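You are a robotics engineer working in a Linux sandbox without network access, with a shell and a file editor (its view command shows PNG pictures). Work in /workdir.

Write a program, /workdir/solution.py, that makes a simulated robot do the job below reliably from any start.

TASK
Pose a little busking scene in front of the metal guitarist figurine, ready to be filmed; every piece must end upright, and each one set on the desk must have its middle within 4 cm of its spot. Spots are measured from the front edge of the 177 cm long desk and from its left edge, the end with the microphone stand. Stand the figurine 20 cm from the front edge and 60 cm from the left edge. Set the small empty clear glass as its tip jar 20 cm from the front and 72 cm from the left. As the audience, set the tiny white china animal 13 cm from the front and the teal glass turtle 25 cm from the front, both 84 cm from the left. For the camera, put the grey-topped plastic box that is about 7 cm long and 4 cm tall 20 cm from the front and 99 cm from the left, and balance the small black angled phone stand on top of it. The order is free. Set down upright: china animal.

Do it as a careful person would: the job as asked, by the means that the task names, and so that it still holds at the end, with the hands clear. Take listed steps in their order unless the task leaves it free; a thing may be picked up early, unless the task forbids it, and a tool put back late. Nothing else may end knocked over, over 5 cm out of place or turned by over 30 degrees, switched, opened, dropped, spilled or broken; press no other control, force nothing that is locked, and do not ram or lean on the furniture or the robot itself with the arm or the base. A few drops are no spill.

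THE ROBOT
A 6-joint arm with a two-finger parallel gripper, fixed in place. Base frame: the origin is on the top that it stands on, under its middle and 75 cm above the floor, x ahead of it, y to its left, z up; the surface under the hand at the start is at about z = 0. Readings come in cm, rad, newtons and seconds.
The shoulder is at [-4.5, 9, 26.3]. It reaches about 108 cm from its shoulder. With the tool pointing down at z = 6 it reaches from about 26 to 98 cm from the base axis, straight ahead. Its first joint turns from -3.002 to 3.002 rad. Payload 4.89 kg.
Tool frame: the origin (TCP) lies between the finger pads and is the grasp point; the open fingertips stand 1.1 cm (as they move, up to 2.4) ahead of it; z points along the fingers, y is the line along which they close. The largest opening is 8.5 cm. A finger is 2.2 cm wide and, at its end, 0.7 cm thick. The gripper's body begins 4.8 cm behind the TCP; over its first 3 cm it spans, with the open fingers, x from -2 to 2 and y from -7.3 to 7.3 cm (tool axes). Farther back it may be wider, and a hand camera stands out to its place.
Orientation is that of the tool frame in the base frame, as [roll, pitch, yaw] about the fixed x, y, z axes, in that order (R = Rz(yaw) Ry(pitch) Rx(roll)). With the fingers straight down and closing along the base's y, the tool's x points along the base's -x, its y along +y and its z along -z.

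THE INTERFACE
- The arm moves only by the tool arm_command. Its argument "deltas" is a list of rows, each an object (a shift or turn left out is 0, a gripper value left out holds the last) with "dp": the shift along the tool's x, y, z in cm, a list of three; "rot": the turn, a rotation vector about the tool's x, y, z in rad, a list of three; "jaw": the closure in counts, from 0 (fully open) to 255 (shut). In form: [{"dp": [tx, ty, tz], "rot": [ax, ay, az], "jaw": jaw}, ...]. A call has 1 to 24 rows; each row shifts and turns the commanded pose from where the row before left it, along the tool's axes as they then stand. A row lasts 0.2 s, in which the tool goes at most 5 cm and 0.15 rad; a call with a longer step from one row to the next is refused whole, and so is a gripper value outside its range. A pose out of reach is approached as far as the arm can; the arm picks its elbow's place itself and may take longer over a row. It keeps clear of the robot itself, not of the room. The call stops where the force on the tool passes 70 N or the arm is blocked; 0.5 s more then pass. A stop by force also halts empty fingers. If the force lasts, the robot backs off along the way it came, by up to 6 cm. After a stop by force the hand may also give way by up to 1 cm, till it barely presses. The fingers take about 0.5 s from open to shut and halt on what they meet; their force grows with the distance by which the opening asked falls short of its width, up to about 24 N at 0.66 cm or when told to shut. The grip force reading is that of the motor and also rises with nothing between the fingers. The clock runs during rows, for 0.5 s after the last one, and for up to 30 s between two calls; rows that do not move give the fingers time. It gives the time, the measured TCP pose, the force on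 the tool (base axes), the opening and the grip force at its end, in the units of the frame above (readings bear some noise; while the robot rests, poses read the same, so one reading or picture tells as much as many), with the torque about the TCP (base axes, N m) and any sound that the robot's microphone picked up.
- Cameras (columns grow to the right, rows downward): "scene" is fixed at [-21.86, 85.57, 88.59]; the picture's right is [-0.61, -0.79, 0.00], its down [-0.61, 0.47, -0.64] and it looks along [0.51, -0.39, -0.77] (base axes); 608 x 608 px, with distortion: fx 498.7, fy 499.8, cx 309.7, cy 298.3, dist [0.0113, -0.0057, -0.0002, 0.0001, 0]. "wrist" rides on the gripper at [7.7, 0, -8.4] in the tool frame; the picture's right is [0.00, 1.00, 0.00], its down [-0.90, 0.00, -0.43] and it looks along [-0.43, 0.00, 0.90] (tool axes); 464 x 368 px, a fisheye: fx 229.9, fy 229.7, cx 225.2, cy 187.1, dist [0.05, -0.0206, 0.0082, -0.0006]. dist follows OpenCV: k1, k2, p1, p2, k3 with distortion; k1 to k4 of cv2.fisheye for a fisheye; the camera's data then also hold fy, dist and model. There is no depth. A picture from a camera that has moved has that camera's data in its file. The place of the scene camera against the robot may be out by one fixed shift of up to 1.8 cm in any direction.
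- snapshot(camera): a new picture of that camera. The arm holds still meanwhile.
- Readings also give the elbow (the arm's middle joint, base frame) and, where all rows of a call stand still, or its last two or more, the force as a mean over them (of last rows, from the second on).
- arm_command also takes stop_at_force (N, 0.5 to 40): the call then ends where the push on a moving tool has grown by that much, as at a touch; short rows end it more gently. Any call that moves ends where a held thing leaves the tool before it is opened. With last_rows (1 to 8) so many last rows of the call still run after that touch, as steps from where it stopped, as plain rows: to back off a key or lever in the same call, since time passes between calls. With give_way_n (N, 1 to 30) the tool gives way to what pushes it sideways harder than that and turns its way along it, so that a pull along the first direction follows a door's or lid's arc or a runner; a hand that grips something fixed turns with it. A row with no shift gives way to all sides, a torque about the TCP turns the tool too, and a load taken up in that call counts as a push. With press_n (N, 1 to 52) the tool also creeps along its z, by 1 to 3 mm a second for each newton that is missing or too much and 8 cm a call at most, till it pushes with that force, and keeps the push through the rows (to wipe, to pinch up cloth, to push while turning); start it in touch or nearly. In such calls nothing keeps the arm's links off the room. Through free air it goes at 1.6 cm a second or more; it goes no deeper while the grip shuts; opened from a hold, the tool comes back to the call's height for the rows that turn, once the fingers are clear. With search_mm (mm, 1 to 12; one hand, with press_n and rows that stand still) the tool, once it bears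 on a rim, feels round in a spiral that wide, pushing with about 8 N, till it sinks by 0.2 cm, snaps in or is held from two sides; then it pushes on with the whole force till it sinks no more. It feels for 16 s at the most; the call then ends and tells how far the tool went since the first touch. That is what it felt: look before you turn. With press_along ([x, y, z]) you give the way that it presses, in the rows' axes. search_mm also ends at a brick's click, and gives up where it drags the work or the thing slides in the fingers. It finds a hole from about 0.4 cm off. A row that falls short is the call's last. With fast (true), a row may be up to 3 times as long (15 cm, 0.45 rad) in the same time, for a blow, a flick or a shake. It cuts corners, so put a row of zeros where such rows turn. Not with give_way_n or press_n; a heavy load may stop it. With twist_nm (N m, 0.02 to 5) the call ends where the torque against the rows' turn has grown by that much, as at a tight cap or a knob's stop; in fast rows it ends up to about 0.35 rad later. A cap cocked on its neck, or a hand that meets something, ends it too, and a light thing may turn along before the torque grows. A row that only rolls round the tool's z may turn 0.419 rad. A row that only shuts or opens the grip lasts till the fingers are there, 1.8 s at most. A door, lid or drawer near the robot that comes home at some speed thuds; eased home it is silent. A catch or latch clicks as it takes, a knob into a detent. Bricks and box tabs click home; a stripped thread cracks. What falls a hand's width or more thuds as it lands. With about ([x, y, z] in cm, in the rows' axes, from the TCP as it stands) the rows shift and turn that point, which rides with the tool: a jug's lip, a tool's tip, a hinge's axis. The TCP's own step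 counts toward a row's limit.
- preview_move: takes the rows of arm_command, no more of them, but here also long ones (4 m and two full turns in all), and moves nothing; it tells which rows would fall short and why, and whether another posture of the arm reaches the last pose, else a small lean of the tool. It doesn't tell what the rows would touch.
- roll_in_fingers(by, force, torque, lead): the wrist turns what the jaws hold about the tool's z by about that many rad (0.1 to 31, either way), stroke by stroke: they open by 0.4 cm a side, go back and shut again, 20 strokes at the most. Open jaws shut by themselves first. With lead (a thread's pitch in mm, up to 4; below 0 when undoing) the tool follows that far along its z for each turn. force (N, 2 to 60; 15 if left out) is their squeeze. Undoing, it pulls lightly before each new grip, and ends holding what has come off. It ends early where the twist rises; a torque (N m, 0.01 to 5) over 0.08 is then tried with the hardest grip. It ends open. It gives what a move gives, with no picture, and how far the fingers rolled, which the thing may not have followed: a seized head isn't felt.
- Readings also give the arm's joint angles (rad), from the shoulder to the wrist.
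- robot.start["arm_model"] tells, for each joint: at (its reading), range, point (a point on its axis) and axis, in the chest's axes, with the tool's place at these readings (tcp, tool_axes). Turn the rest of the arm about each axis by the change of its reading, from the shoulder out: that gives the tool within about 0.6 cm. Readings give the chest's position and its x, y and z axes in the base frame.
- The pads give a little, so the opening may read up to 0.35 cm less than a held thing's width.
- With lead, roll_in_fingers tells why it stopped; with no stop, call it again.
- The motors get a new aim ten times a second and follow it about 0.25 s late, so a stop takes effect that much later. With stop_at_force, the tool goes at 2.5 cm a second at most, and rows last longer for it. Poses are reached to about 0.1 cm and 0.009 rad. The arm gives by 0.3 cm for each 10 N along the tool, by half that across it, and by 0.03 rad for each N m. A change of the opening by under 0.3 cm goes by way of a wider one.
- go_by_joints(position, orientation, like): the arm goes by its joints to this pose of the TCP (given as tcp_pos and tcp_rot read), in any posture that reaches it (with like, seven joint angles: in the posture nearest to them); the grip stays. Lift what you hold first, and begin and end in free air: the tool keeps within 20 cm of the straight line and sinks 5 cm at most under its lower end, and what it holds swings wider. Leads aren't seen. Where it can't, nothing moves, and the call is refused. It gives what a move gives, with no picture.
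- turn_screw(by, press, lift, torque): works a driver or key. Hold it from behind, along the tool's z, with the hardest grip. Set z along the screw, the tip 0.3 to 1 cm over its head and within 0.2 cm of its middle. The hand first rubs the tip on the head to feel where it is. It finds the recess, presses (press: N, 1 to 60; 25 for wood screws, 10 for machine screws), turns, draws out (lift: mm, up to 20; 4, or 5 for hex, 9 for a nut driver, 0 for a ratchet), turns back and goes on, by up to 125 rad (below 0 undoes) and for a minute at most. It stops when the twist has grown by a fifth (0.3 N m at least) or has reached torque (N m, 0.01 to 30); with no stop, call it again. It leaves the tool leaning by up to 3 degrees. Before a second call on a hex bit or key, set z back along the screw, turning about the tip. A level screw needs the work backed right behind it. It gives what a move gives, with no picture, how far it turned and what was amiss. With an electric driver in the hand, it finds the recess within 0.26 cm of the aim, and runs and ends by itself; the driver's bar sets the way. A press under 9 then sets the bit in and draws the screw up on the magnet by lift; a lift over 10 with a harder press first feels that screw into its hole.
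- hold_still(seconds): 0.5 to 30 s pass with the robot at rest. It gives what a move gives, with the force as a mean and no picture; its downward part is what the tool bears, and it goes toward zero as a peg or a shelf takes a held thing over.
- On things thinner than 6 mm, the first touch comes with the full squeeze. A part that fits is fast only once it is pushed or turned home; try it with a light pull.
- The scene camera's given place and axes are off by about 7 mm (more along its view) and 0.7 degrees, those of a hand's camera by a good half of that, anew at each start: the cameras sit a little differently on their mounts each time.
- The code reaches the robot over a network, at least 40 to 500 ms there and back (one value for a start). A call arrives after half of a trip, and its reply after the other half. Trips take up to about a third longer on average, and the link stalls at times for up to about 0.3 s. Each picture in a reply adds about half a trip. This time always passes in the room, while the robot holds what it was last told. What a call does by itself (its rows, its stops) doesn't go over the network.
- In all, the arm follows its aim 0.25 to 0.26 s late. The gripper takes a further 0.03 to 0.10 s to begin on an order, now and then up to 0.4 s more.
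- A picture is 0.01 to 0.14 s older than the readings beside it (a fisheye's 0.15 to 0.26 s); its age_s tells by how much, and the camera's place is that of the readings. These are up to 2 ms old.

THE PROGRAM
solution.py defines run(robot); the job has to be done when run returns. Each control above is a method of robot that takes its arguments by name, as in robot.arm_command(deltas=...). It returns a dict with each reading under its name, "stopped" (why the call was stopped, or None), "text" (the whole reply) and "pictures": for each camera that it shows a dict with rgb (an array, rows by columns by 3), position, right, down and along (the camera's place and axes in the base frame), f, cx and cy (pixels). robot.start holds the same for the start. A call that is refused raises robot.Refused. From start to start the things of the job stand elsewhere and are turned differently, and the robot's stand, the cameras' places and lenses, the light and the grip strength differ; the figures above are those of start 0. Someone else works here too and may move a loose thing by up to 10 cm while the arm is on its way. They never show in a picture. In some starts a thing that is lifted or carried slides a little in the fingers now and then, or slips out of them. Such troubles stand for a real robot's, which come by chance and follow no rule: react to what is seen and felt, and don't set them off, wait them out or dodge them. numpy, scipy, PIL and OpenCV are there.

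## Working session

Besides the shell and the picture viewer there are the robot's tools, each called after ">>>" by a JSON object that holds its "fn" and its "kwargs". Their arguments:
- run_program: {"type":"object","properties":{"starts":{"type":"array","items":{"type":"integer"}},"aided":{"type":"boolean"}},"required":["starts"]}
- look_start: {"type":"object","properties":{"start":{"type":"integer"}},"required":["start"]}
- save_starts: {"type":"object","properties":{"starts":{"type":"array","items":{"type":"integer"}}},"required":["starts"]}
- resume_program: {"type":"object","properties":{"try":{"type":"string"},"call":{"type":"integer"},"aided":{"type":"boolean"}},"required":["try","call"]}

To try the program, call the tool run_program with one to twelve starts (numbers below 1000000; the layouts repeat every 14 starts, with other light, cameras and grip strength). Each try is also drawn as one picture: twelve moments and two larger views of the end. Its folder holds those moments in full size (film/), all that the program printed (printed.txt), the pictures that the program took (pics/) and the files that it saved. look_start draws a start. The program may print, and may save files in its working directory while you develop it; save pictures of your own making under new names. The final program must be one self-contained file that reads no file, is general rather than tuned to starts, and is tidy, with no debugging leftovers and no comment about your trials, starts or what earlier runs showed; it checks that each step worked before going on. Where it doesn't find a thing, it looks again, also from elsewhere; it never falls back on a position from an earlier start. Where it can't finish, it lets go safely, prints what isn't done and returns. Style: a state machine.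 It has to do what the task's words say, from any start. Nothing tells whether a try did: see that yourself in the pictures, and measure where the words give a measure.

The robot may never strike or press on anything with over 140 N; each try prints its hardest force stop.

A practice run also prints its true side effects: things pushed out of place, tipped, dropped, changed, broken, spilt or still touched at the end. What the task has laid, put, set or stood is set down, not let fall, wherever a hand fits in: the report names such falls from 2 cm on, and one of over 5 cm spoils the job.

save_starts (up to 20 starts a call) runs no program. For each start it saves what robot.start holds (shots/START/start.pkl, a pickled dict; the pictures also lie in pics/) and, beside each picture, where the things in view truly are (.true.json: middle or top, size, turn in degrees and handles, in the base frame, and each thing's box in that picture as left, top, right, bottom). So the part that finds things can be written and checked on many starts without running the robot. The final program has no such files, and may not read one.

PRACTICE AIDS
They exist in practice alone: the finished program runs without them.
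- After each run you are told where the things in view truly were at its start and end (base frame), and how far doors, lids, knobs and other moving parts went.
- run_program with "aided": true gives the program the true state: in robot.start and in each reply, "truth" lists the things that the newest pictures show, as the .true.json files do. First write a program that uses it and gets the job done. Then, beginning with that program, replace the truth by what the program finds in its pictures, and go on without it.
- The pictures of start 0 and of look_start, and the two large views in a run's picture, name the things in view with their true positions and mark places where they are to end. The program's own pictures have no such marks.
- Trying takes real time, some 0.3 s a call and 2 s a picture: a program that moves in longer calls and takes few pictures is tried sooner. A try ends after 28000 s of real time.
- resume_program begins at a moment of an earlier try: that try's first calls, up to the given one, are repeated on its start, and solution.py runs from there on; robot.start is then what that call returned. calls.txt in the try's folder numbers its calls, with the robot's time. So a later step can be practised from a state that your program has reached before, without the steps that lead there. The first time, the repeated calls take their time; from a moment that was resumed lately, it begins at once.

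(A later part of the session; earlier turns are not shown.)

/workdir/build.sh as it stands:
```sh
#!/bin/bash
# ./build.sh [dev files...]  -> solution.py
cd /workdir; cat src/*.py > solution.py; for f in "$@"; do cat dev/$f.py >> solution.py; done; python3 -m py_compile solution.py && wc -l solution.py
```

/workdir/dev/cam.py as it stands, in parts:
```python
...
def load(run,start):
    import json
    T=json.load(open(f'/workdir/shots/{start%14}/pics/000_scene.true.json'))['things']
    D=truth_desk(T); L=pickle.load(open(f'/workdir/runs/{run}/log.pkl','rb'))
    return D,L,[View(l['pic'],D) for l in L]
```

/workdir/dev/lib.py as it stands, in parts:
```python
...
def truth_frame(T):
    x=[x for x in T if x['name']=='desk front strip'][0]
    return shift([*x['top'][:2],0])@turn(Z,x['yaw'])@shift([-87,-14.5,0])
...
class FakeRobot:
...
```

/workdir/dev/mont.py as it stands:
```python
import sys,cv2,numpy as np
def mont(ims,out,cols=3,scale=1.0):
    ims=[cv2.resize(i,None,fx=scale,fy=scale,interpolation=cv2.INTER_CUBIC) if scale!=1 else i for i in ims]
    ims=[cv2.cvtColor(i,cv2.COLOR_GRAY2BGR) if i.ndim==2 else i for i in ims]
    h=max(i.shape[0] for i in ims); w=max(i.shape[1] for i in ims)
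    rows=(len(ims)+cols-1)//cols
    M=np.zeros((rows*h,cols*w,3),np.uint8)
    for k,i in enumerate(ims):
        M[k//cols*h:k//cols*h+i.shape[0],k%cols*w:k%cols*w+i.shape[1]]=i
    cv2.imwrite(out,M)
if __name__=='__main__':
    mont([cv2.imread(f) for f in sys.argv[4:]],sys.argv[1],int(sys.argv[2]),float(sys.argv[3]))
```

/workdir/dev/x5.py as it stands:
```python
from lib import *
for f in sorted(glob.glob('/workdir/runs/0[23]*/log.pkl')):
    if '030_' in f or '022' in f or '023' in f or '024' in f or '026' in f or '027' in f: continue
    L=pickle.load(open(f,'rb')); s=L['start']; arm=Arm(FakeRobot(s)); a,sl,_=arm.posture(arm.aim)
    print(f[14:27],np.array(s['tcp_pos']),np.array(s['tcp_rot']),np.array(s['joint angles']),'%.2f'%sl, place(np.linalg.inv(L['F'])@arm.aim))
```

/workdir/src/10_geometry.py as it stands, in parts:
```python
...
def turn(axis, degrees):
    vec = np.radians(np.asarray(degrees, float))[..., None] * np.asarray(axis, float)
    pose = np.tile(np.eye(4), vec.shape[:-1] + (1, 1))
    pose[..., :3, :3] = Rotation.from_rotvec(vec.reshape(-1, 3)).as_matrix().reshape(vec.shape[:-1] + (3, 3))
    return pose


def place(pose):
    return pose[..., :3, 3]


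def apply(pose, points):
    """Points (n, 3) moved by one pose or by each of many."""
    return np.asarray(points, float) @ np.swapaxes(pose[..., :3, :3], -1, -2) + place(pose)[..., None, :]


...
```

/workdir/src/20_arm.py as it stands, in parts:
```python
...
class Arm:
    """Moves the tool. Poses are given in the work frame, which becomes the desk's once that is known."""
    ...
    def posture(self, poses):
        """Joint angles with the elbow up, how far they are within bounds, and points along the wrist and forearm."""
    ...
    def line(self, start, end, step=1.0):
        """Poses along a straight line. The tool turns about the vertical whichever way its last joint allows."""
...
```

```bash
cd /workdir/dev && cat > x6.py <<'EOF'
from lib import *
for n in range(200,220):
    s=pickle.load(open(f'/workdir/shots/{n}/start.pkl','rb')); arm=Arm(FakeRobot(s)); a,sl,_=arm.posture(arm.aim)
    T=json.load(open(glob.glob(f'/workdir/shots/{n}/pics/*scene.true.json')[0]))['things']+json.load(open(glob.glob(f'/workdir/shots/{n}/pics/*wrist.true.json')[0]))['things']
    F=truth_frame(T)
    ok=[arm.line(arm.aim,arm.aim@turn(Z,k)) is not None for k in (90,180,270)]
    print(n,n%14,np.array(s['tcp_pos']),np.array(s['tcp_rot']),np.array(s['joint angles']),'%.2f'%sl, place(np.linalg.inv(F)@arm.aim),ok, np.abs(a-np.delete(s['joint angles'],2)).max().round(2))
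EOF
python3 x6.py; python3 x5.py | awk '{print}' | sort -k1,1 | tail -40; cat > x7.py <<'EOF'
from lib import *
for r in ('031_start118','031_start132','031_start44','031_start36'):
    L=pickle.load(open(f'/workdir/runs/{r}/log.pkl','rb'))
    n,Fr,P=L['maps'][0]; P=apply(np.linalg.inv(L['F'])@Fr,P); m=(abs(P[:,0]-38)<10)&(abs(P[:,1]-50)<10)&(P[:,2]>25); print(r,n,m.sum(),P[m].min(0) if m.any() else '',P[m].max(0) if m.any() else '', 'near ball', (np.linalg.norm(P-[39,46,41],axis=1)<4).sum())
EOF
python3 x7.py
```

```text
200 4 [17.09 41.9  51.04] [-3.14 -0.   -3.14] [ 1.   -0.17  0.    1.56  1.39  1.57  1.  ] 0.10 [95.1  31.09 51.04] [True, True, True] 0.0
201 5 [24.28 40.75 52.78] [ 3.14  0.   -3.14] [ 0.84 -0.13  0.    1.48  1.35  1.57  0.84] 0.14 [96.25 38.28 52.78] [True, True, True] 0.0
202 6 [58.04 16.71 47.73] [-3.14  0.    3.14] [0.06 0.09 0.   1.39 1.49 1.57 0.06] 0.36 [78.96 -2.71 47.73] [True, False, True] 0.0
203 7 [20.01 33.28 57.29] [ 3.14  0.   -3.14] [ 0.79 -0.31  0.    1.49  1.19  1.57  0.79] -0.04 [103.72  34.01  57.29] [True, True, True] 0.0
204 8 [38.57 27.58 57.4 ] [-3.14  0.    3.14] [ 0.38 -0.15  0.    1.38  1.23  1.57  0.38] 0.12 [109.42  52.57  57.4 ] [True, True, True] 0.0
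205 9 [43.03 29.18 50.02] [-3.14 -0.   -3.14] [ 0.38 -0.08  0.    1.51  1.43  1.57  0.38] 0.19 [85.93 23.8  50.02] [True, True, True] 0.0
206 10 [28.31 38.04 55.87] [ 3.14  0.   -3.14] [ 0.73 -0.13  0.    1.4   1.27  1.57  0.73] 0.14 [98.96 42.31 55.87] [True, True, True] 0.0
207 11 [39.43 39.84 48.68] [-3.14  0.   -3.14] [0.61 0.03 0.   1.44 1.47 1.57 0.61] 0.30 [80.94 13.72 48.68] [True, True, True] 0.0
208 12 [34.02 28.73 51.22] [3.14 0.   3.14] [ 0.46 -0.25  0.    1.62  1.37  1.57  0.46] 0.02 [87.67 17.75 51.22] [True, True, True] 0.0
209 13 [12.75 46.19 52.63] [-3.14  0.   -3.14] [ 1.13 -0.09  0.    1.45  1.36  1.57  1.13] 0.18 [90.81 26.75 52.63] [True, True, True] 0.0
210 0 [50.11 22.81 48.23] [3.14 0.   3.14] [ 0.2  -0.03  0.    1.51  1.48  1.57  0.2 ] 0.24 [114.19  64.11  48.23] [True, True, True] 0.0
211 1 [ 7.43 46.84 49.69] [-3.14  0.    3.14] [ 1.25 -0.09  0.    1.53  1.44  1.57  1.25] 0.18 [90.16 21.43 49.69] [True, True, True] 0.0
212 2 [22.18 38.76 52.84] [-3.14  0.   -3.14] [ 0.85 -0.2   0.    1.53  1.34  1.57  0.85] 0.07 [88.95  2.28 52.84] [True, True, True] 0.0
213 3 [-21.13  42.45  51.11] [-3.14  0.    3.14] [ 1.87 -0.    0.    1.41  1.4   1.57  1.87] 0.27 [94.55 -7.13 51.11] [True, True, True] 0.0
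214 4 [-5.23 47.16 48.82] [3.14 0.   3.14] [ 1.52 -0.06  0.    1.52  1.46  1.57  1.52] 0.21 [89.84  8.77 48.82] [False, True, True] 0.0
215 5 [-0.46 38.77 57.43] [-3.14  0.    3.14] [ 1.39 -0.23  0.    1.44  1.21  1.57  1.39] 0.04 [98.23 13.54 57.43] [True, True, True] 0.0
216 6 [ 45.76 -15.53  50.7 ] [-3.14  0.   -3.14] [-0.69 -0.19  0.    1.59  1.4   1.57 -0.69] 0.08 [91.24 29.53 50.7 ] [True, True, True] 0.0
217 7 [32.   33.29 51.31] [-3.14  0.   -3.14] [ 0.58 -0.2   0.    1.58  1.38  1.57  0.58] 0.07 [103.71  46.    51.31] [True, True, True] 0.0
218 8 [15.69 46.61 47.59] [-3.14  0.    3.14] [ 1.08 -0.08  0.    1.57  1.49  1.57  1.08] 0.19 [90.39 29.69 47.59] [True, True, True] 0.0
219 9 [19.15 43.37 57.59] [-3.14  0.    3.14] [ 0.98 -0.09  0.    1.31  1.23  1.57  0.98] 0.18 [92.78 -3.12 57.59] [True, True, True] 0.0
021_start0/lo [23.56 41.17 53.59] [ 3.14  0.   -3.14] [ 0.86 -0.13  0.    1.46  1.33  1.57  0.86] 0.14 [95.83 37.56 53.59]
021_start1/lo [21.17 42.02 47.37] [3.14 0.   3.14] [ 0.92 -0.15  0.    1.64  1.49  1.57  0.92] 0.12 [94.98 35.17 47.37]
021_start14/l [-14.29  36.08  56.96] [ 3.14  0.   -3.14] [ 1.75 -0.18  0.    1.41  1.23  1.57  1.75] 0.08 [100.92  -0.29  56.96]
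021_start2/lo [50.02 17.44 52.36] [-3.14  0.   -3.14] [ 0.09 -0.07  0.    1.44  1.37  1.57  0.09] 0.20 [84.34 37.04 52.36]
021_start6/lo [60.47 -1.79 47.76] [3.14 0.   3.14] [-0.28  0.09  0.    1.4   1.49  1.57 -0.28] 0.36 [76.53 15.79 47.76]
021_start9/lo [45.23 -8.41 56.7 ] [3.14 0.   3.14] [-0.55 -0.22  0.    1.45  1.23  1.57 -0.55] 0.05 [110.96  51.93  56.7 ]
025_start21/l [37.57 28.95 51.58] [ 3.14  0.   -3.14] [ 0.42 -0.18  0.    1.56  1.37  1.57  0.42] 0.09 [108.05  51.57  51.58]
025_start22/l [15.64 44.77 53.33] [ 3.14  0.   -3.14] [ 1.06 -0.1   0.    1.44  1.34  1.57  1.06] 0.17 [92.23 29.64 53.33]
025_start23/l [44.63 19.84 53.85] [-3.14  0.    3.14] [ 0.16 -0.16  0.    1.48  1.32  1.57  0.16] 0.11 [91.41 31.53 53.85]
025_start24/l [26.85 36.67 57.14] [3.14 0.   3.14] [ 0.73 -0.17  0.    1.4   1.23  1.57  0.73] 0.11 [100.33  40.85  57.14]
025_start25/l [55.09 10.22 52.13] [ 3.14  0.   -3.14] [-0.07 -0.    0.    1.38  1.38  1.57 -0.07] 0.27 [90.81 45.73 52.13]
025_start26/l [39.93 39.26 49.02] [-3.14  0.   -3.14] [0.6  0.03 0.   1.43 1.46 1.57 0.6 ] 0.30 [76.05 14.48 49.02]
025_start27/l [41.72 37.43 50.71] [-3.14  0.   -3.14] [0.55 0.03 0.   1.38 1.41 1.57 0.55] 0.30 [99.57 55.72 50.71]
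025_start28/l [-1.34 38.76 55.98] [-3.14  0.   -3.14] [ 1.41 -0.24  0.    1.48  1.24  1.57  1.41] 0.03 [98.24 12.66 55.98]
025_start30/l [ 44.74 -15.7   57.78] [-3.14  0.    3.14] [-0.71 -0.17  0.    1.38  1.21  1.57 -0.71] 0.10 [111.51  56.74  57.78]
025_start34/l [47.41 -1.51 56.68] [3.14 0.   3.14] [-0.37 -0.18  0.    1.42  1.24  1.57 -0.37] 0.08 [89.59 15.51 56.68]
028_start20/l [44.82 15.52 54.39] [-3.14  0.   -3.14] [ 0.05 -0.19  0.    1.49  1.3   1.57  0.05] 0.08 [92.18 -1.52 54.39]
028_start22/l [15.64 44.77 53.33] [ 3.14  0.   -3.14] [ 1.06 -0.1   0.    1.44  1.34  1.57  1.06] 0.17 [92.23 29.64 53.33]
028_start25/l [55.09 10.22 52.13] [ 3.14  0.   -3.14] [-0.07 -0.    0.    1.38  1.38  1.57 -0.07] 0.27 [90.81 45.73 52.13]
028_start30/l [ 44.74 -15.7   57.78] [-3.14  0.    3.14] [-0.71 -0.17  0.    1.38  1.21  1.57 -0.71] 0.10 [111.51  56.74  57.78]
028_start34/l [47.41 -1.51 56.68] [3.14 0.   3.14] [-0.37 -0.18  0.    1.42  1.24  1.57 -0.37] 0.08 [89.59 15.51 56.68]
028_start48/l [ 37.8  -26.4   47.65] [ 3.14  0.   -3.14] [-1.02 -0.23  0.    1.7   1.46  1.57 -1.02] 0.04 [99.2  40.4  47.65]
029_start31/l [12.47 45.77 54.95] [-3.14  0.    3.14] [ 1.14 -0.08  0.    1.38  1.3   1.57  1.14] 0.19 [91.23 26.47 54.95]
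029_start32/l [42.55 20.89 52.53] [-3.14  0.    3.14] [ 0.2  -0.2   0.    1.54  1.35  1.57  0.2 ] 0.07 [116.11  56.55  52.53]
029_start33/l [-13.35  45.47  52.05] [ 3.14  0.   -3.14] [ 1.7  -0.02  0.    1.4   1.38  1.57  1.7 ] 0.25 [91.53  0.65 52.05]
029_start35/l [-5.68 38.4  55.24] [-3.14  0.    3.14] [ 1.52 -0.23  0.    1.49  1.27  1.57  1.52] 0.04 [98.6   8.32 55.24]
029_start48/l [ 37.8  -26.4   47.65] [ 3.14  0.   -3.14] [-1.02 -0.23  0.    1.7   1.46  1.57 -1.02] 0.04 [99.2  40.4  47.65]
029_start62/l [ 54.98 -10.96  55.39] [3.14 0.   3.14] [-0.49  0.02  0.    1.28  1.29  1.57 -0.49] 0.29 [82.02 24.96 55.39]
029_start76/l [54.61 12.61 50.29] [-3.14  0.   -3.14] [-0.02 -0.01  0.    1.44  1.43  1.57 -0.02] 0.26 [82.39  1.39 50.29]
029_start90/l [ 43.6  -18.66  54.59] [ 3.14  0.   -3.14] [-0.79 -0.19  0.    1.48  1.29  1.57 -0.79] 0.08 [93.4  32.66 54.59]
031_start104/ [ 37.11 -22.17  50.55] [-3.14  0.    3.14] [-0.98 -0.3   0.    1.67  1.37  1.57 -0.98] -0.03 [99.89 36.17 50.55]
031_start118/ [ 46.87 -19.38  50.69] [3.14 0.   3.14] [-0.74 -0.13  0.    1.54  1.41  1.57 -0.74] 0.14 [90.13 33.38 50.69]
031_start132/ [ 51.94 -21.07  50.48] [-3.14  0.    3.14] [-0.7   0.    0.    1.42  1.42  1.57 -0.7 ] 0.27 [85.06 35.07 50.48]
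031_start36/l [27.16 38.89 50.94] [ 3.14  0.   -3.14] [ 0.76 -0.15  0.    1.55  1.4   1.57  0.76] 0.12 [98.11 41.16 50.94]
031_start37/l [ 52.95 -16.91  51.79] [-3.14  0.    3.14] [-0.62 -0.01  0.    1.4   1.39  1.57 -0.62] 0.26 [111.51  63.4   51.79]
031_start39/l [37.98 28.41 52.94] [-3.14  0.   -3.14] [ 0.41 -0.18  0.    1.52  1.34  1.57  0.41] 0.09 [90.05 20.77 52.94]
031_start40/l [ 53.25 -19.4   46.93] [-3.14  0.   -3.14] [-0.65  0.    0.    1.51  1.51  1.57 -0.66] 0.27 [108.11  65.38  46.93]
031_start41/l [17.32 44.15 56.32] [ 3.14  0.   -3.14] [ 1.02 -0.09  0.    1.35  1.26  1.57  1.02] 0.18 [92.85 31.32 56.32]
031_start44/l [40.25 25.07 52.74] [-3.14  0.    3.14] [ 0.31 -0.19  0.    1.53  1.34  1.57  0.31] 0.08 [85.85 24.74 52.74]
031_start52/l [-15.63  49.92  47.32] [-3.14  0.   -3.14] [1.73 0.09 0.   1.41 1.5  1.57 1.73] 0.36 [87.08 -1.63 47.32]
031_start118 survey 242 [35.57 46.49 25.47] [40.79 59.99 42.31] near ball 58
031_start132 survey 292 [35.68 46.4  25.49] [41.09 59.75 42.35] near ball 79
031_start44 survey 284 [35.54 46.14 25.37] [40.84 59.76 42.41] near ball 75
031_start36 survey 269 [35.16 46.48 25.1 ] [41.12 59.89 42.19] near ball 59
```

```bash
cd /workdir && ./build.sh log && cp -r src bak/src_032
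```

```text
1681 solution.py
```

>>> {"fn": "run_program", "kwargs": {"starts": [104,202,203,210,213,214,216,219], "aided": true}}

```text
start 104: the program ran to its end; ended at 525 s after 230 calls; force stops 0; side effects: none; picture: runs/033_start104/film.png
truly, at the start (base frame, cm): guitarist figurine middle [56.9, -13.2, 8.9], turned -169.0 degrees; desk front strip top [50.0, -0.5, 0.0], turned 180.0 degrees; small glass middle [43.3, 2.9, 1.8], turned 135.0 degrees; small china animal middle [86.3, -61.8, 26.7], turned 29.0 degrees; project box middle [36.0, -20.0, 2.1], turned 180.0 degrees; phone stand middle [48.4, -23.3, 3.3], turned 84.0 degrees; teal glass turtle middle [53.8, -61.4, 26.8], turned -168.0 degrees; baseball middle [40.4, -60.3, 27.9], turned -120.0 degrees; orange lip balm middle [45.9, -58.8, 26.6], turned -68.0 degrees
truly, at the end (base frame, cm): guitarist figurine middle [75.7, -6.0, 8.9], turned -153.0 degrees; desk front strip top [50.0, -0.5, 0.0], turned 180.0 degrees; small glass middle [64.4, -6.0, 1.8], turned 136.0 degrees; small china animal middle [51.9, 1.2, 1.3], turned 50.0 degrees; project box middle [37.4, -6.1, 2.1], turned -160.0 degrees; phone stand middle [37.4, -6.0, 7.4], turned -160.0 degrees; teal glass turtle middle [51.8, -11.2, 2.6], turned -149.0 degrees; jack plug middle [69.2, -21.0, 0.5], turned 179.0 degrees; plush toy middle [82.8, -23.1, 2.1]; patch cable middle [75.3, -25.7, 0.3]; mute button middle [91.5, -19.6, 3.1], slid to -0.0 (shut 0.0, open 0.3); mute box middle [92.4, -20.1, 1.4], turned -164.0 degrees; jack plug middle [75.3, -34.0, 0.5], turned -115.0 degrees; red wire middle [56.2, -31.3, 1.2]; left control key middle [51.5, -31.5, 2.5], slid to -0.0 (shut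 0.0, open 0.4); wire connector middle [79.8, -34.1, 0.2], turned 175.0 degrees
truly, parts that move: mute button slides from 0 (shut) to 3 (open) mm: -0 at the start, -0 to -0 on the way, -0 at the end; microphone turns from -25 (shut) to 25 (open) degrees: 0 at the start, 0 to 0 on the way, 0 at the end; head thumb screw turns from 0 (shut) to 180 (open) degrees: 0 at the start, 0 to 0 on the way, 0 at the end; left control key slides from 0 (shut) to 4 (open) mm: -0 at the start, -0 to -0 on the way, -0 at the end; system key slides from 0 (shut) to 4 (open) mm: -0 at the start, -0 to -0 on the way, -0 at the end; left shift key slides from 0 (shut) to 4 (open) mm: -0 at the start, -0 to -0 on the way, -0 at the end; left alt key slides from 0 (shut) to 4 (open) mm: -0 at the start, -0 to -0 on the way, -0 at the end; caps lock key slides from 0 (shut) to 4 (open) mm: -0 at the start, -0 to -0 on the way, -0 at the end
the scene is set

start 202: the program ran to its end; ended at 582 s after 299 calls; force stops 0; side effects: none; picture: runs/033_start202/film.png
truly, at the start (base frame, cm): guitarist figurine middle [56.9, -13.2, 8.9], turned -169.0 degrees; desk front strip top [50.0, -0.5, 0.0], turned 180.0 degrees; small glass middle [43.3, 2.9, 1.8], turned 135.0 degrees; small china animal middle [86.3, -61.8, 26.7], turned 29.0 degrees; project box middle [36.0, -20.0, 2.1], turned 180.0 degrees; phone stand middle [48.4, -23.3, 3.3], turned 84.0 degrees; teal glass turtle middle [53.7, -61.5, 26.8], turned -168.0 degrees
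truly, at the end (base frame, cm): guitarist figurine middle [76.2, -5.8, 8.9], turned -154.0 degrees; desk front strip top [50.0, -0.5, 0.0], turned 180.0 degrees; small glass middle [65.0, -5.9, 1.8], turned 138.0 degrees; small china animal middle [52.4, 0.8, 1.3], turned 106.0 degrees; project box middle [37.9, -5.8, 2.1], turned -160.0 degrees; phone stand middle [38.0, -5.8, 7.4], turned 18.0 degrees; teal glass turtle middle [52.6, -11.1, 2.6], turned -150.0 degrees; jack plug middle [69.2, -21.1, 0.5], turned 179.0 degrees; plush toy middle [82.8, -23.2, 2.1]; mute button middle [91.5, -19.7, 3.1], slid to -0.0 (shut 0.0, open 0.3); patch cable middle [75.3, -25.7, 0.3]; mute box middle [92.4, -20.1, 1.4], turned -164.0 degrees; jack plug middle [75.3, -34.0, 0.5], turned -115.0 degrees; mute box lead middle [96.7, -29.3, 6.6]; wire connector middle [79.8, -34.1, 0.2], turned 175.0 degrees; red wire middle [56.2, -31.3, 1.2]
truly, parts that move: mute button slides from 0 (shut) to 3 (open) mm: -0 at the start, -0 to -0 on the way, -0 at the end; microphone turns from -25 (shut) to 25 (open) degrees: 0 at the start, 0 to 0 on the way, 0 at the end; head thumb screw turns from 0 (shut) to 180 (open) degrees: 0 at the start, 0 to 0 on the way, 0 at the end; microphone pole slides from 0 (shut) to 60 (open) mm: -0 at the start, -0 to -0 on the way, -0 at the end; left control key slides from 0 (shut) to 4 (open) mm: -0 at the start, -0 to -0 on the way, -0 at the end; system key slides from 0 (shut) to 4 (open) mm: -0 at the start, -0 to -0 on the way, -0 at the end; left shift key slides from 0 (shut) to 4 (open) mm: -0 at the start, -0 to -0 on the way, -0 at the end; left alt key slides from 0 (shut) to 4 (open) mm: -0 at the start, -0 to -0 on the way, -0 at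 the end
something near the phone stand is no longer where it was
lift: the china animal did not come up with the hand
the scene is set

start 203: the program ran to its end; ended at 500 s after 236 calls; force stops 0; side effects: none; picture: runs/033_start203/film.png
truly, at the start (base frame, cm): guitarist figurine middle [11.6, 64.8, 8.9], turned -42.0 degrees; desk front strip top [0.5, 50.0, 0.0], turned -90.0 degrees; small glass middle [10.6, 46.9, 1.8], turned -98.0 degrees; small china animal middle [59.0, 77.0, 26.7], turned -90.0 degrees; project box middle [19.8, 41.3, 2.1], turned 47.0 degrees; phone stand middle [20.1, 49.5, 3.3], turned -109.0 degrees; teal glass turtle middle [61.4, 53.8, 26.8], turned -78.0 degrees
truly, at the end (base frame, cm): guitarist figurine middle [6.0, 76.3, 8.9], turned -33.0 degrees; desk front strip top [0.5, 50.0, 0.0], turned -90.0 degrees; small glass middle [5.6, 64.7, 1.8], turned -88.0 degrees; small china animal middle [-1.1, 52.6, 1.3], turned 107.0 degrees; project box middle [5.9, 37.7, 2.1], turned 60.0 degrees; phone stand middle [5.8, 37.7, 7.4], turned -121.0 degrees; teal glass turtle middle [10.0, 54.0, 2.6], turned -60.0 degrees; jack plug middle [21.0, 69.2, 0.5], turned -91.0 degrees; plush toy middle [23.1, 82.8, 2.1]; mute button middle [19.6, 91.5, 3.1], slid to -0.0 (shut 0.0, open 0.3); patch cable middle [25.7, 75.3, 0.3]; mute box middle [20.1, 92.4, 1.4], turned -74.0 degrees; jack plug middle [34.0, 75.3, 0.5], turned -25.0 degrees; mute box lead middle [29.3, 96.7, 6.6]; wire connector middle [34.1, 79.8, 0.2], turned -95.0 degrees; red wire middle [31.3, 56.2, 1.2]
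truly, parts that move: mute button slides from 0 (shut) to 3 (open) mm: -0 at the start, -0 to -0 on the way, -0 at the end; microphone turns from -25 (shut) to 25 (open) degrees: 0 at the start, 0 to 0 on the way, 0 at the end; head thumb screw turns from 0 (shut) to 180 (open) degrees: 0 at the start, 0 to 0 on the way, 0 at the end; microphone pole slides from 0 (shut) to 60 (open) mm: -0 at the start, -0 to -0 on the way, -0 at the end; left control key slides from 0 (shut) to 4 (open) mm: -0 at the start, -0 to -0 on the way, -0 at the end; system key slides from 0 (shut) to 4 (open) mm: -0 at the start, -0 to -0 on the way, -0 at the end; left shift key slides from 0 (shut) to 4 (open) mm: -0 at the start, -0 to -0 on the way, -0 at the end; left alt key slides from 0 (shut) to 4 (open) mm: -0 at the start, -0 to -0 on the way, -0 at the end
the scene is set

start 210: the program ran to its end; ended at 702 s after 300 calls; force stops 0; side effects: none; picture: runs/033_start210/film.png
truly, at the start (base frame, cm): guitarist figurine middle [12.6, 57.2, 8.9], turned -134.0 degrees; desk front strip top [0.5, 50.0, 0.0], turned -90.0 degrees; small glass middle [13.3, 44.6, 1.8], turned -70.0 degrees; small china animal middle [59.0, 77.0, 26.7], turned -90.0 degrees; project box middle [20.0, 36.0, 2.1], turned -90.0 degrees; phone stand middle [22.7, 45.5, 3.3], turned -28.0 degrees; teal glass turtle middle [61.4, 53.8, 26.8], turned -78.0 degrees; baseball middle [60.3, 40.4, 27.9], turned -30.0 degrees; rubber ring middle [64.5, 13.0, 24.5], turned -90.0 degrees; ball rest middle [60.3, 40.4, 24.4], turned -90.0 degrees; orange lip balm middle [58.8, 45.9, 26.6], turned 22.0 degrees; finned heat sink middle [58.6, 46.0, 25.0], turned -90.0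 degrees; dark wooden turtle middle [66.7, 44.8, 27.2], turned 96.0 degrees; monitor power button middle [62.8, 58.5, 33.1], slid to -0.0 (shut 0.0, open 0.2); grey eraser middle [57.0, 59.9, 24.7], turned -84.0 degrees
truly, at the end (base frame, cm): guitarist figurine middle [5.2, 76.1, 8.9], turned -124.0 degrees; desk front strip top [0.5, 50.0, 0.0], turned -90.0 degrees; small glass middle [5.9, 64.4, 1.8], turned -60.0 degrees; small china animal middle [-1.7, 51.5, 1.3], turned -83.0 degrees; project box middle [5.7, 37.4, 2.1], turned -71.0 degrees; phone stand middle [5.7, 37.5, 7.4], turned -70.0 degrees; teal glass turtle middle [11.2, 52.0, 2.6], turned -50.0 degrees; jack plug middle [21.0, 69.2, 0.5], turned -91.0 degrees; plush toy middle [23.1, 82.8, 2.1]; patch cable middle [25.7, 75.3, 0.3]; mute button middle [19.6, 91.5, 3.1], slid to -0.0 (shut 0.0, open 0.3); mute box middle [20.1, 92.4, 1.4], turned -74.0 degrees; jack plug middle [34.0, 75.3, 0.5], turned -25.0 degrees; mute box lead middle [29.3, 96.7, 6.6]; wire connector middle [34.1, 79.8, 0.2], turned -95.0 degrees; red wire middle [31.3, 56.2, 1.2]
truly, parts that move: monitor power button slides from 0 (shut) to 2 (open) mm: -0 at the start, -0 to -0 on the way, -0 at the end; mute button slides from 0 (shut) to 3 (open) mm: -0 at the start, -0 to -0 on the way, -0 at the end; microphone turns from -25 (shut) to 25 (open) degrees: 0 at the start, 0 to 0 on the way, 0 at the end; head thumb screw turns from 0 (shut) to 180 (open) degrees: 0 at the start, 0 to 0 on the way, 0 at the end; left control key slides from 0 (shut) to 4 (open) mm: -0 at the start, -0 to -0 on the way, -0 at the end; system key slides from 0 (shut) to 4 (open) mm: -0 at the start, -0 to -0 on the way, -0 at the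 end; left shift key slides from 0 (shut) to 4 (open) mm: -0 at the start, -0 to -0 on the way, -0 at the end; left alt key slides from 0 (shut) to 4 (open) mm: -0 at the start, -0 to -0 on the way, -0 at the end
approach: the fingers met something on their way to the china animal
the scene is set

start 213: the program ran to its end; ended at 557 s after 231 calls; force stops 0; side effects: none; picture: runs/033_start213/film.png
truly, at the start (base frame, cm): guitarist figurine middle [9.7, 65.8, 8.9], turned -172.0 degrees; desk front strip top [0.5, 50.0, 0.0], turned -90.0 degrees; small glass middle [9.6, 46.4, 1.8], turned -78.0 degrees; small china animal middle [59.0, 77.0, 26.7], turned -90.0 degrees; project box middle [18.5, 36.8, 2.1], turned -1.0 degrees; phone stand middle [19.8, 48.3, 3.3], turned -141.0 degrees; teal glass turtle middle [61.4, 53.8, 26.8], turned -78.0 degrees
truly, at the end (base frame, cm): guitarist figurine middle [5.1, 76.4, 8.9], turned -163.0 degrees; desk front strip top [0.5, 50.0, 0.0], turned -90.0 degrees; small glass middle [5.5, 64.4, 1.8], turned -68.0 degrees; small china animal middle [-1.2, 52.4, 1.3], turned 116.0 degrees; project box middle [5.7, 37.3, 2.1], turned 20.0 degrees; phone stand middle [5.5, 37.2, 7.4], turned -161.0 degrees; teal glass turtle middle [10.9, 52.0, 2.6], turned -50.0 degrees; jack plug middle [21.0, 69.2, 0.5], turned -91.0 degrees; plush toy middle [23.1, 82.8, 2.1]; patch cable middle [25.7, 75.3, 0.3]; mute button middle [19.6, 91.5, 3.1], slid to -0.0 (shut 0.0, open 0.3); mute box middle [20.1, 92.4, 1.4], turned -74.0 degrees; jack plug middle [34.0, 75.3, 0.5], turned -25.0 degrees; mute box lead middle [29.3, 96.7, 6.6]; wire connector middle [34.1, 79.8, 0.2], turned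 -95.0 degrees; red wire middle [31.3, 56.2, 1.2]
truly, parts that move: left control key slides from 0 (shut) to 4 (open) mm: -0 at the start, -0 to -0 on the way, -0 at the end; mute button slides from 0 (shut) to 3 (open) mm: -0 at the start, -0 to -0 on the way, -0 at the end; microphone turns from -25 (shut) to 25 (open) degrees: 0 at the start, 0 to 0 on the way, 0 at the end; microphone pole slides from 0 (shut) to 60 (open) mm: -0 at the start, -0 to -0 on the way, -0 at the end; system key slides from 0 (shut) to 4 (open) mm: -0 at the start, -0 to -0 on the way, -0 at the end; left shift key slides from 0 (shut) to 4 (open) mm: -0 at the start, -0 to -0 on the way, -0 at the end; caps lock key slides from 0 (shut) to 4 (open) mm: -0 at the start, -0 to -0 on the way, -0 at the end; left alt key slides from 0 (shut) to 4 (open) mm: -0 at the start, -0 to -0 on the way, -0 at the end
the scene is set

start 214: the program ran to its end; ended at 934 s after 396 calls; force stops 0; side effects: none; picture: runs/033_start214/film.png
truly, at the start (base frame, cm): guitarist figurine middle [10.2, 66.0, 8.9], turned 125.0 degrees; desk front strip top [0.5, 50.0, 0.0], turned -90.0 degrees; small glass middle [13.4, 46.5, 1.8], turned -71.0 degrees; small china animal middle [59.0, 77.0, 26.7], turned -90.0 degrees; project box middle [18.1, 37.7, 2.1], turned 128.0 degrees; phone stand middle [22.0, 49.0, 3.3], turned -90.0 degrees; teal glass turtle middle [61.5, 53.8, 26.8], turned -78.0 degrees
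truly, at the end (base frame, cm): guitarist figurine middle [5.6, 76.3, 8.9], turned 125.0 degrees; desk front strip top [0.5, 50.0, 0.0], turned -90.0 degrees; small glass middle [6.0, 64.0, 1.8], turned -61.0 degrees; small china animal middle [-0.7, 52.1, 1.3], turned 155.0 degrees; project box middle [6.1, 36.7, 2.1], turned 140.0 degrees; phone stand middle [6.1, 36.7, 7.4], turned -40.0 degrees; teal glass turtle middle [11.2, 51.5, 2.6], turned -50.0 degrees; jack plug middle [21.1, 69.2, 0.5], turned -91.0 degrees; plush toy middle [23.2, 82.8, 2.1]; patch cable middle [25.7, 75.3, 0.3]; mute button middle [19.6, 91.5, 3.1], slid to -0.0 (shut 0.0, open 0.3); mute box middle [20.1, 92.4, 1.4], turned -74.0 degrees; red wire middle [31.3, 56.2, 1.2]; jack plug middle [34.0, 75.3, 0.5], turned -25.0 degrees; left control key middle [31.5, 51.5, 2.5], slid to -0.0 (shut 0.0, open 0.4); wire connector middle [34.1, 79.8, 0.2], turned -95.0 degrees
truly, parts that move: left control key slides from 0 (shut) to 4 (open) mm: -0 at the start, -0 to -0 on the way, -0 at the end; system key slides from 0 (shut) to 4 (open) mm: -0 at the start, -0 to -0 on the way, -0 at the end; left alt key slides from 0 (shut) to 4 (open) mm: -0 at the start, -0 to -0 on the way, -0 at the end; mute button slides from 0 (shut) to 3 (open) mm: -0 at the start, -0 to -0 on the way, -0 at the end; microphone turns from -25 (shut) to 25 (open) degrees: 0 at the start, 0 to 0 on the way, 0 at the end; head thumb screw turns from 0 (shut) to 180 (open) degrees: 0 at the start, 0 to 0 on the way, 0 at the end; left shift key slides from 0 (shut) to 4 (open) mm: -0 at the start, -0 to -0 on the way, -0 at the end; caps lock key slides from 0 (shut) to 4 (open) mm: -0 at the start, -0 to -0 on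 the way, -0 at the end
something near the china animal is no longer where it was
grasp: the fingers did not close on the china animal as they should
the scene is set

start 216: the program ran to its end; ended at 470 s after 239 calls; force stops 0; side effects: none; picture: runs/033_start216/film.png
truly, at the start (base frame, cm): guitarist figurine middle [56.9, -13.2, 8.9], turned -169.0 degrees; desk front strip top [50.0, -0.5, 0.0], turned 180.0 degrees; small glass middle [43.3, 2.9, 1.8], turned 135.0 degrees; small china animal middle [86.3, -61.8, 26.7], turned 29.0 degrees; project box middle [36.0, -20.0, 2.1], turned 180.0 degrees; phone stand middle [48.4, -23.3, 3.3], turned 84.0 degrees; teal glass turtle middle [53.7, -61.5, 26.8], turned -168.0 degrees
truly, at the end (base frame, cm): guitarist figurine middle [75.9, -6.1, 8.9], turned -153.0 degrees; desk front strip top [50.0, -0.5, 0.0], turned 180.0 degrees; small glass middle [64.3, -5.9, 1.8], turned 135.0 degrees; small china animal middle [52.8, 0.4, 1.3], turned 61.0 degrees; project box middle [37.4, -6.1, 2.1], turned -160.0 degrees; phone stand middle [37.5, -5.9, 7.4], turned 20.0 degrees; teal glass turtle middle [51.9, -11.3, 2.6], turned -140.0 degrees; jack plug middle [69.2, -21.1, 0.5], turned 179.0 degrees; plush toy middle [82.8, -23.2, 2.1]; patch cable middle [75.3, -25.7, 0.3]; mute button middle [91.5, -19.7, 3.1], slid to -0.0 (shut 0.0, open 0.3); mute box middle [92.4, -20.1, 1.4], turned -164.0 degrees; jack plug middle [75.3, -34.0, 0.5], turned -115.0 degrees; red wire middle [56.2, -31.3, 1.2]; wire connector middle [79.8, -34.1, 0.2], turned 175.0 degrees; left control key middle [51.5, -31.5, 2.5], slid to -0.0 (shut 0.0, open 0.4)
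truly, parts that move: left alt key slides from 0 (shut) to 4 (open) mm: -0 at the start, -0 to -0 on the way, -0 at the end; system key slides from 0 (shut) to 4 (open) mm: -0 at the start, -0 to -0 on the way, -0 at the end; space key slides from 0 (shut) to 4 (open) mm: -0 at the start, -0 to -0 on the way, -0 at the end; left control key slides from 0 (shut) to 4 (open) mm: -0 at the start, -0 to -0 on the way, -0 at the end; mute button slides from 0 (shut) to 3 (open) mm: -0 at the start, -0 to -0 on the way, -0 at the end; microphone turns from -25 (shut) to 25 (open) degrees: 0 at the start, 0 to 0 on the way, 0 at the end; head thumb screw turns from 0 (shut) to 180 (open) degrees: 0 at the start, 0 to 0 on the way, 0 at the end; microphone pole slides from 0 (shut) to 60 (open) mm: -0 at the start, -0 to -0 on the way, -0 at the end
the scene is set

start 219: the program ran to its end; ended at 481 s after 233 calls; force stops 0; side effects: none; picture: runs/033_start219/film.png
truly, at the start (base frame, cm): guitarist figurine middle [52.8, 35.9, 8.9], turned -98.0 degrees; desk front strip top [35.7, 35.0, 0.0], turned -135.0 degrees; small glass middle [27.4, 34.1, 1.8], turned 59.0 degrees; small china animal middle [96.1, 12.7, 26.7], turned -135.0 degrees; project box middle [39.6, 11.3, 2.1], turned -135.0 degrees; phone stand middle [49.3, 18.0, 3.3], turned 155.0 degrees; teal glass turtle middle [81.5, -5.4, 26.8], turned -123.0 degrees
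truly, at the end (base frame, cm): guitarist figurine middle [58.3, 49.6, 8.9], turned -89.0 degrees; desk front strip top [35.7, 35.0, 0.0], turned -135.0 degrees; small glass middle [49.6, 41.4, 1.8], turned 48.0 degrees; small china animal middle [36.3, 37.6, 1.3], turned 66.0 degrees; project box middle [30.6, 22.3, 2.1], turned -115.0 degrees; phone stand middle [30.7, 22.4, 7.4], turned -116.0 degrees; teal glass turtle middle [44.7, 28.9, 2.6], turned -94.0 degrees; jack plug middle [63.8, 34.1, 0.5], turned -136.0 degrees; plush toy middle [74.9, 42.2, 2.1]; patch cable middle [71.4, 35.0, 0.3]; mute button middle [78.6, 50.8, 3.1], slid to -0.0 (shut 0.0, open 0.3); mute box middle [79.6, 51.2, 1.4], turned -119.0 degrees; jack plug middle [77.3, 29.2, 0.5], turned -70.0 degrees; red wire middle [61.9, 17.6, 1.2]; wire connector middle [80.5, 32.3, 0.2], turned -140.0 degrees; left control key middle [58.7, 14.2, 2.5], slid to -0.0 (shut 0.0, open 0.4)
truly, parts that move: mute button slides from 0 (shut) to 3 (open) mm: -0 at the start, -0 to -0 on the way, -0 at the end; microphone turns from -25 (shut) to 25 (open) degrees: 0 at the start, 0 to 0 on the way, 0 at the end; head thumb screw turns from 0 (shut) to 180 (open) degrees: 0 at the start, 0 to 0 on the way, 0 at the end; microphone pole slides from 0 (shut) to 60 (open) mm: -0 at the start, -0 to -0 on the way, -0 at the end; left control key slides from 0 (shut) to 4 (open) mm: -0 at the start, -0 to -0 on the way, -0 at the end; system key slides from 0 (shut) to 4 (open) mm: -0 at the start, -0 to -0 on the way, -0 at the end; left shift key slides from 0 (shut) to 4 (open) mm: -0 at the start, -0 to -0 on the way, -0 at the end; left alt key slides from 0 (shut) to 4 (open) mm: -0 at the start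, -0 to -0 on the way, -0 at the end
the scene is set
```

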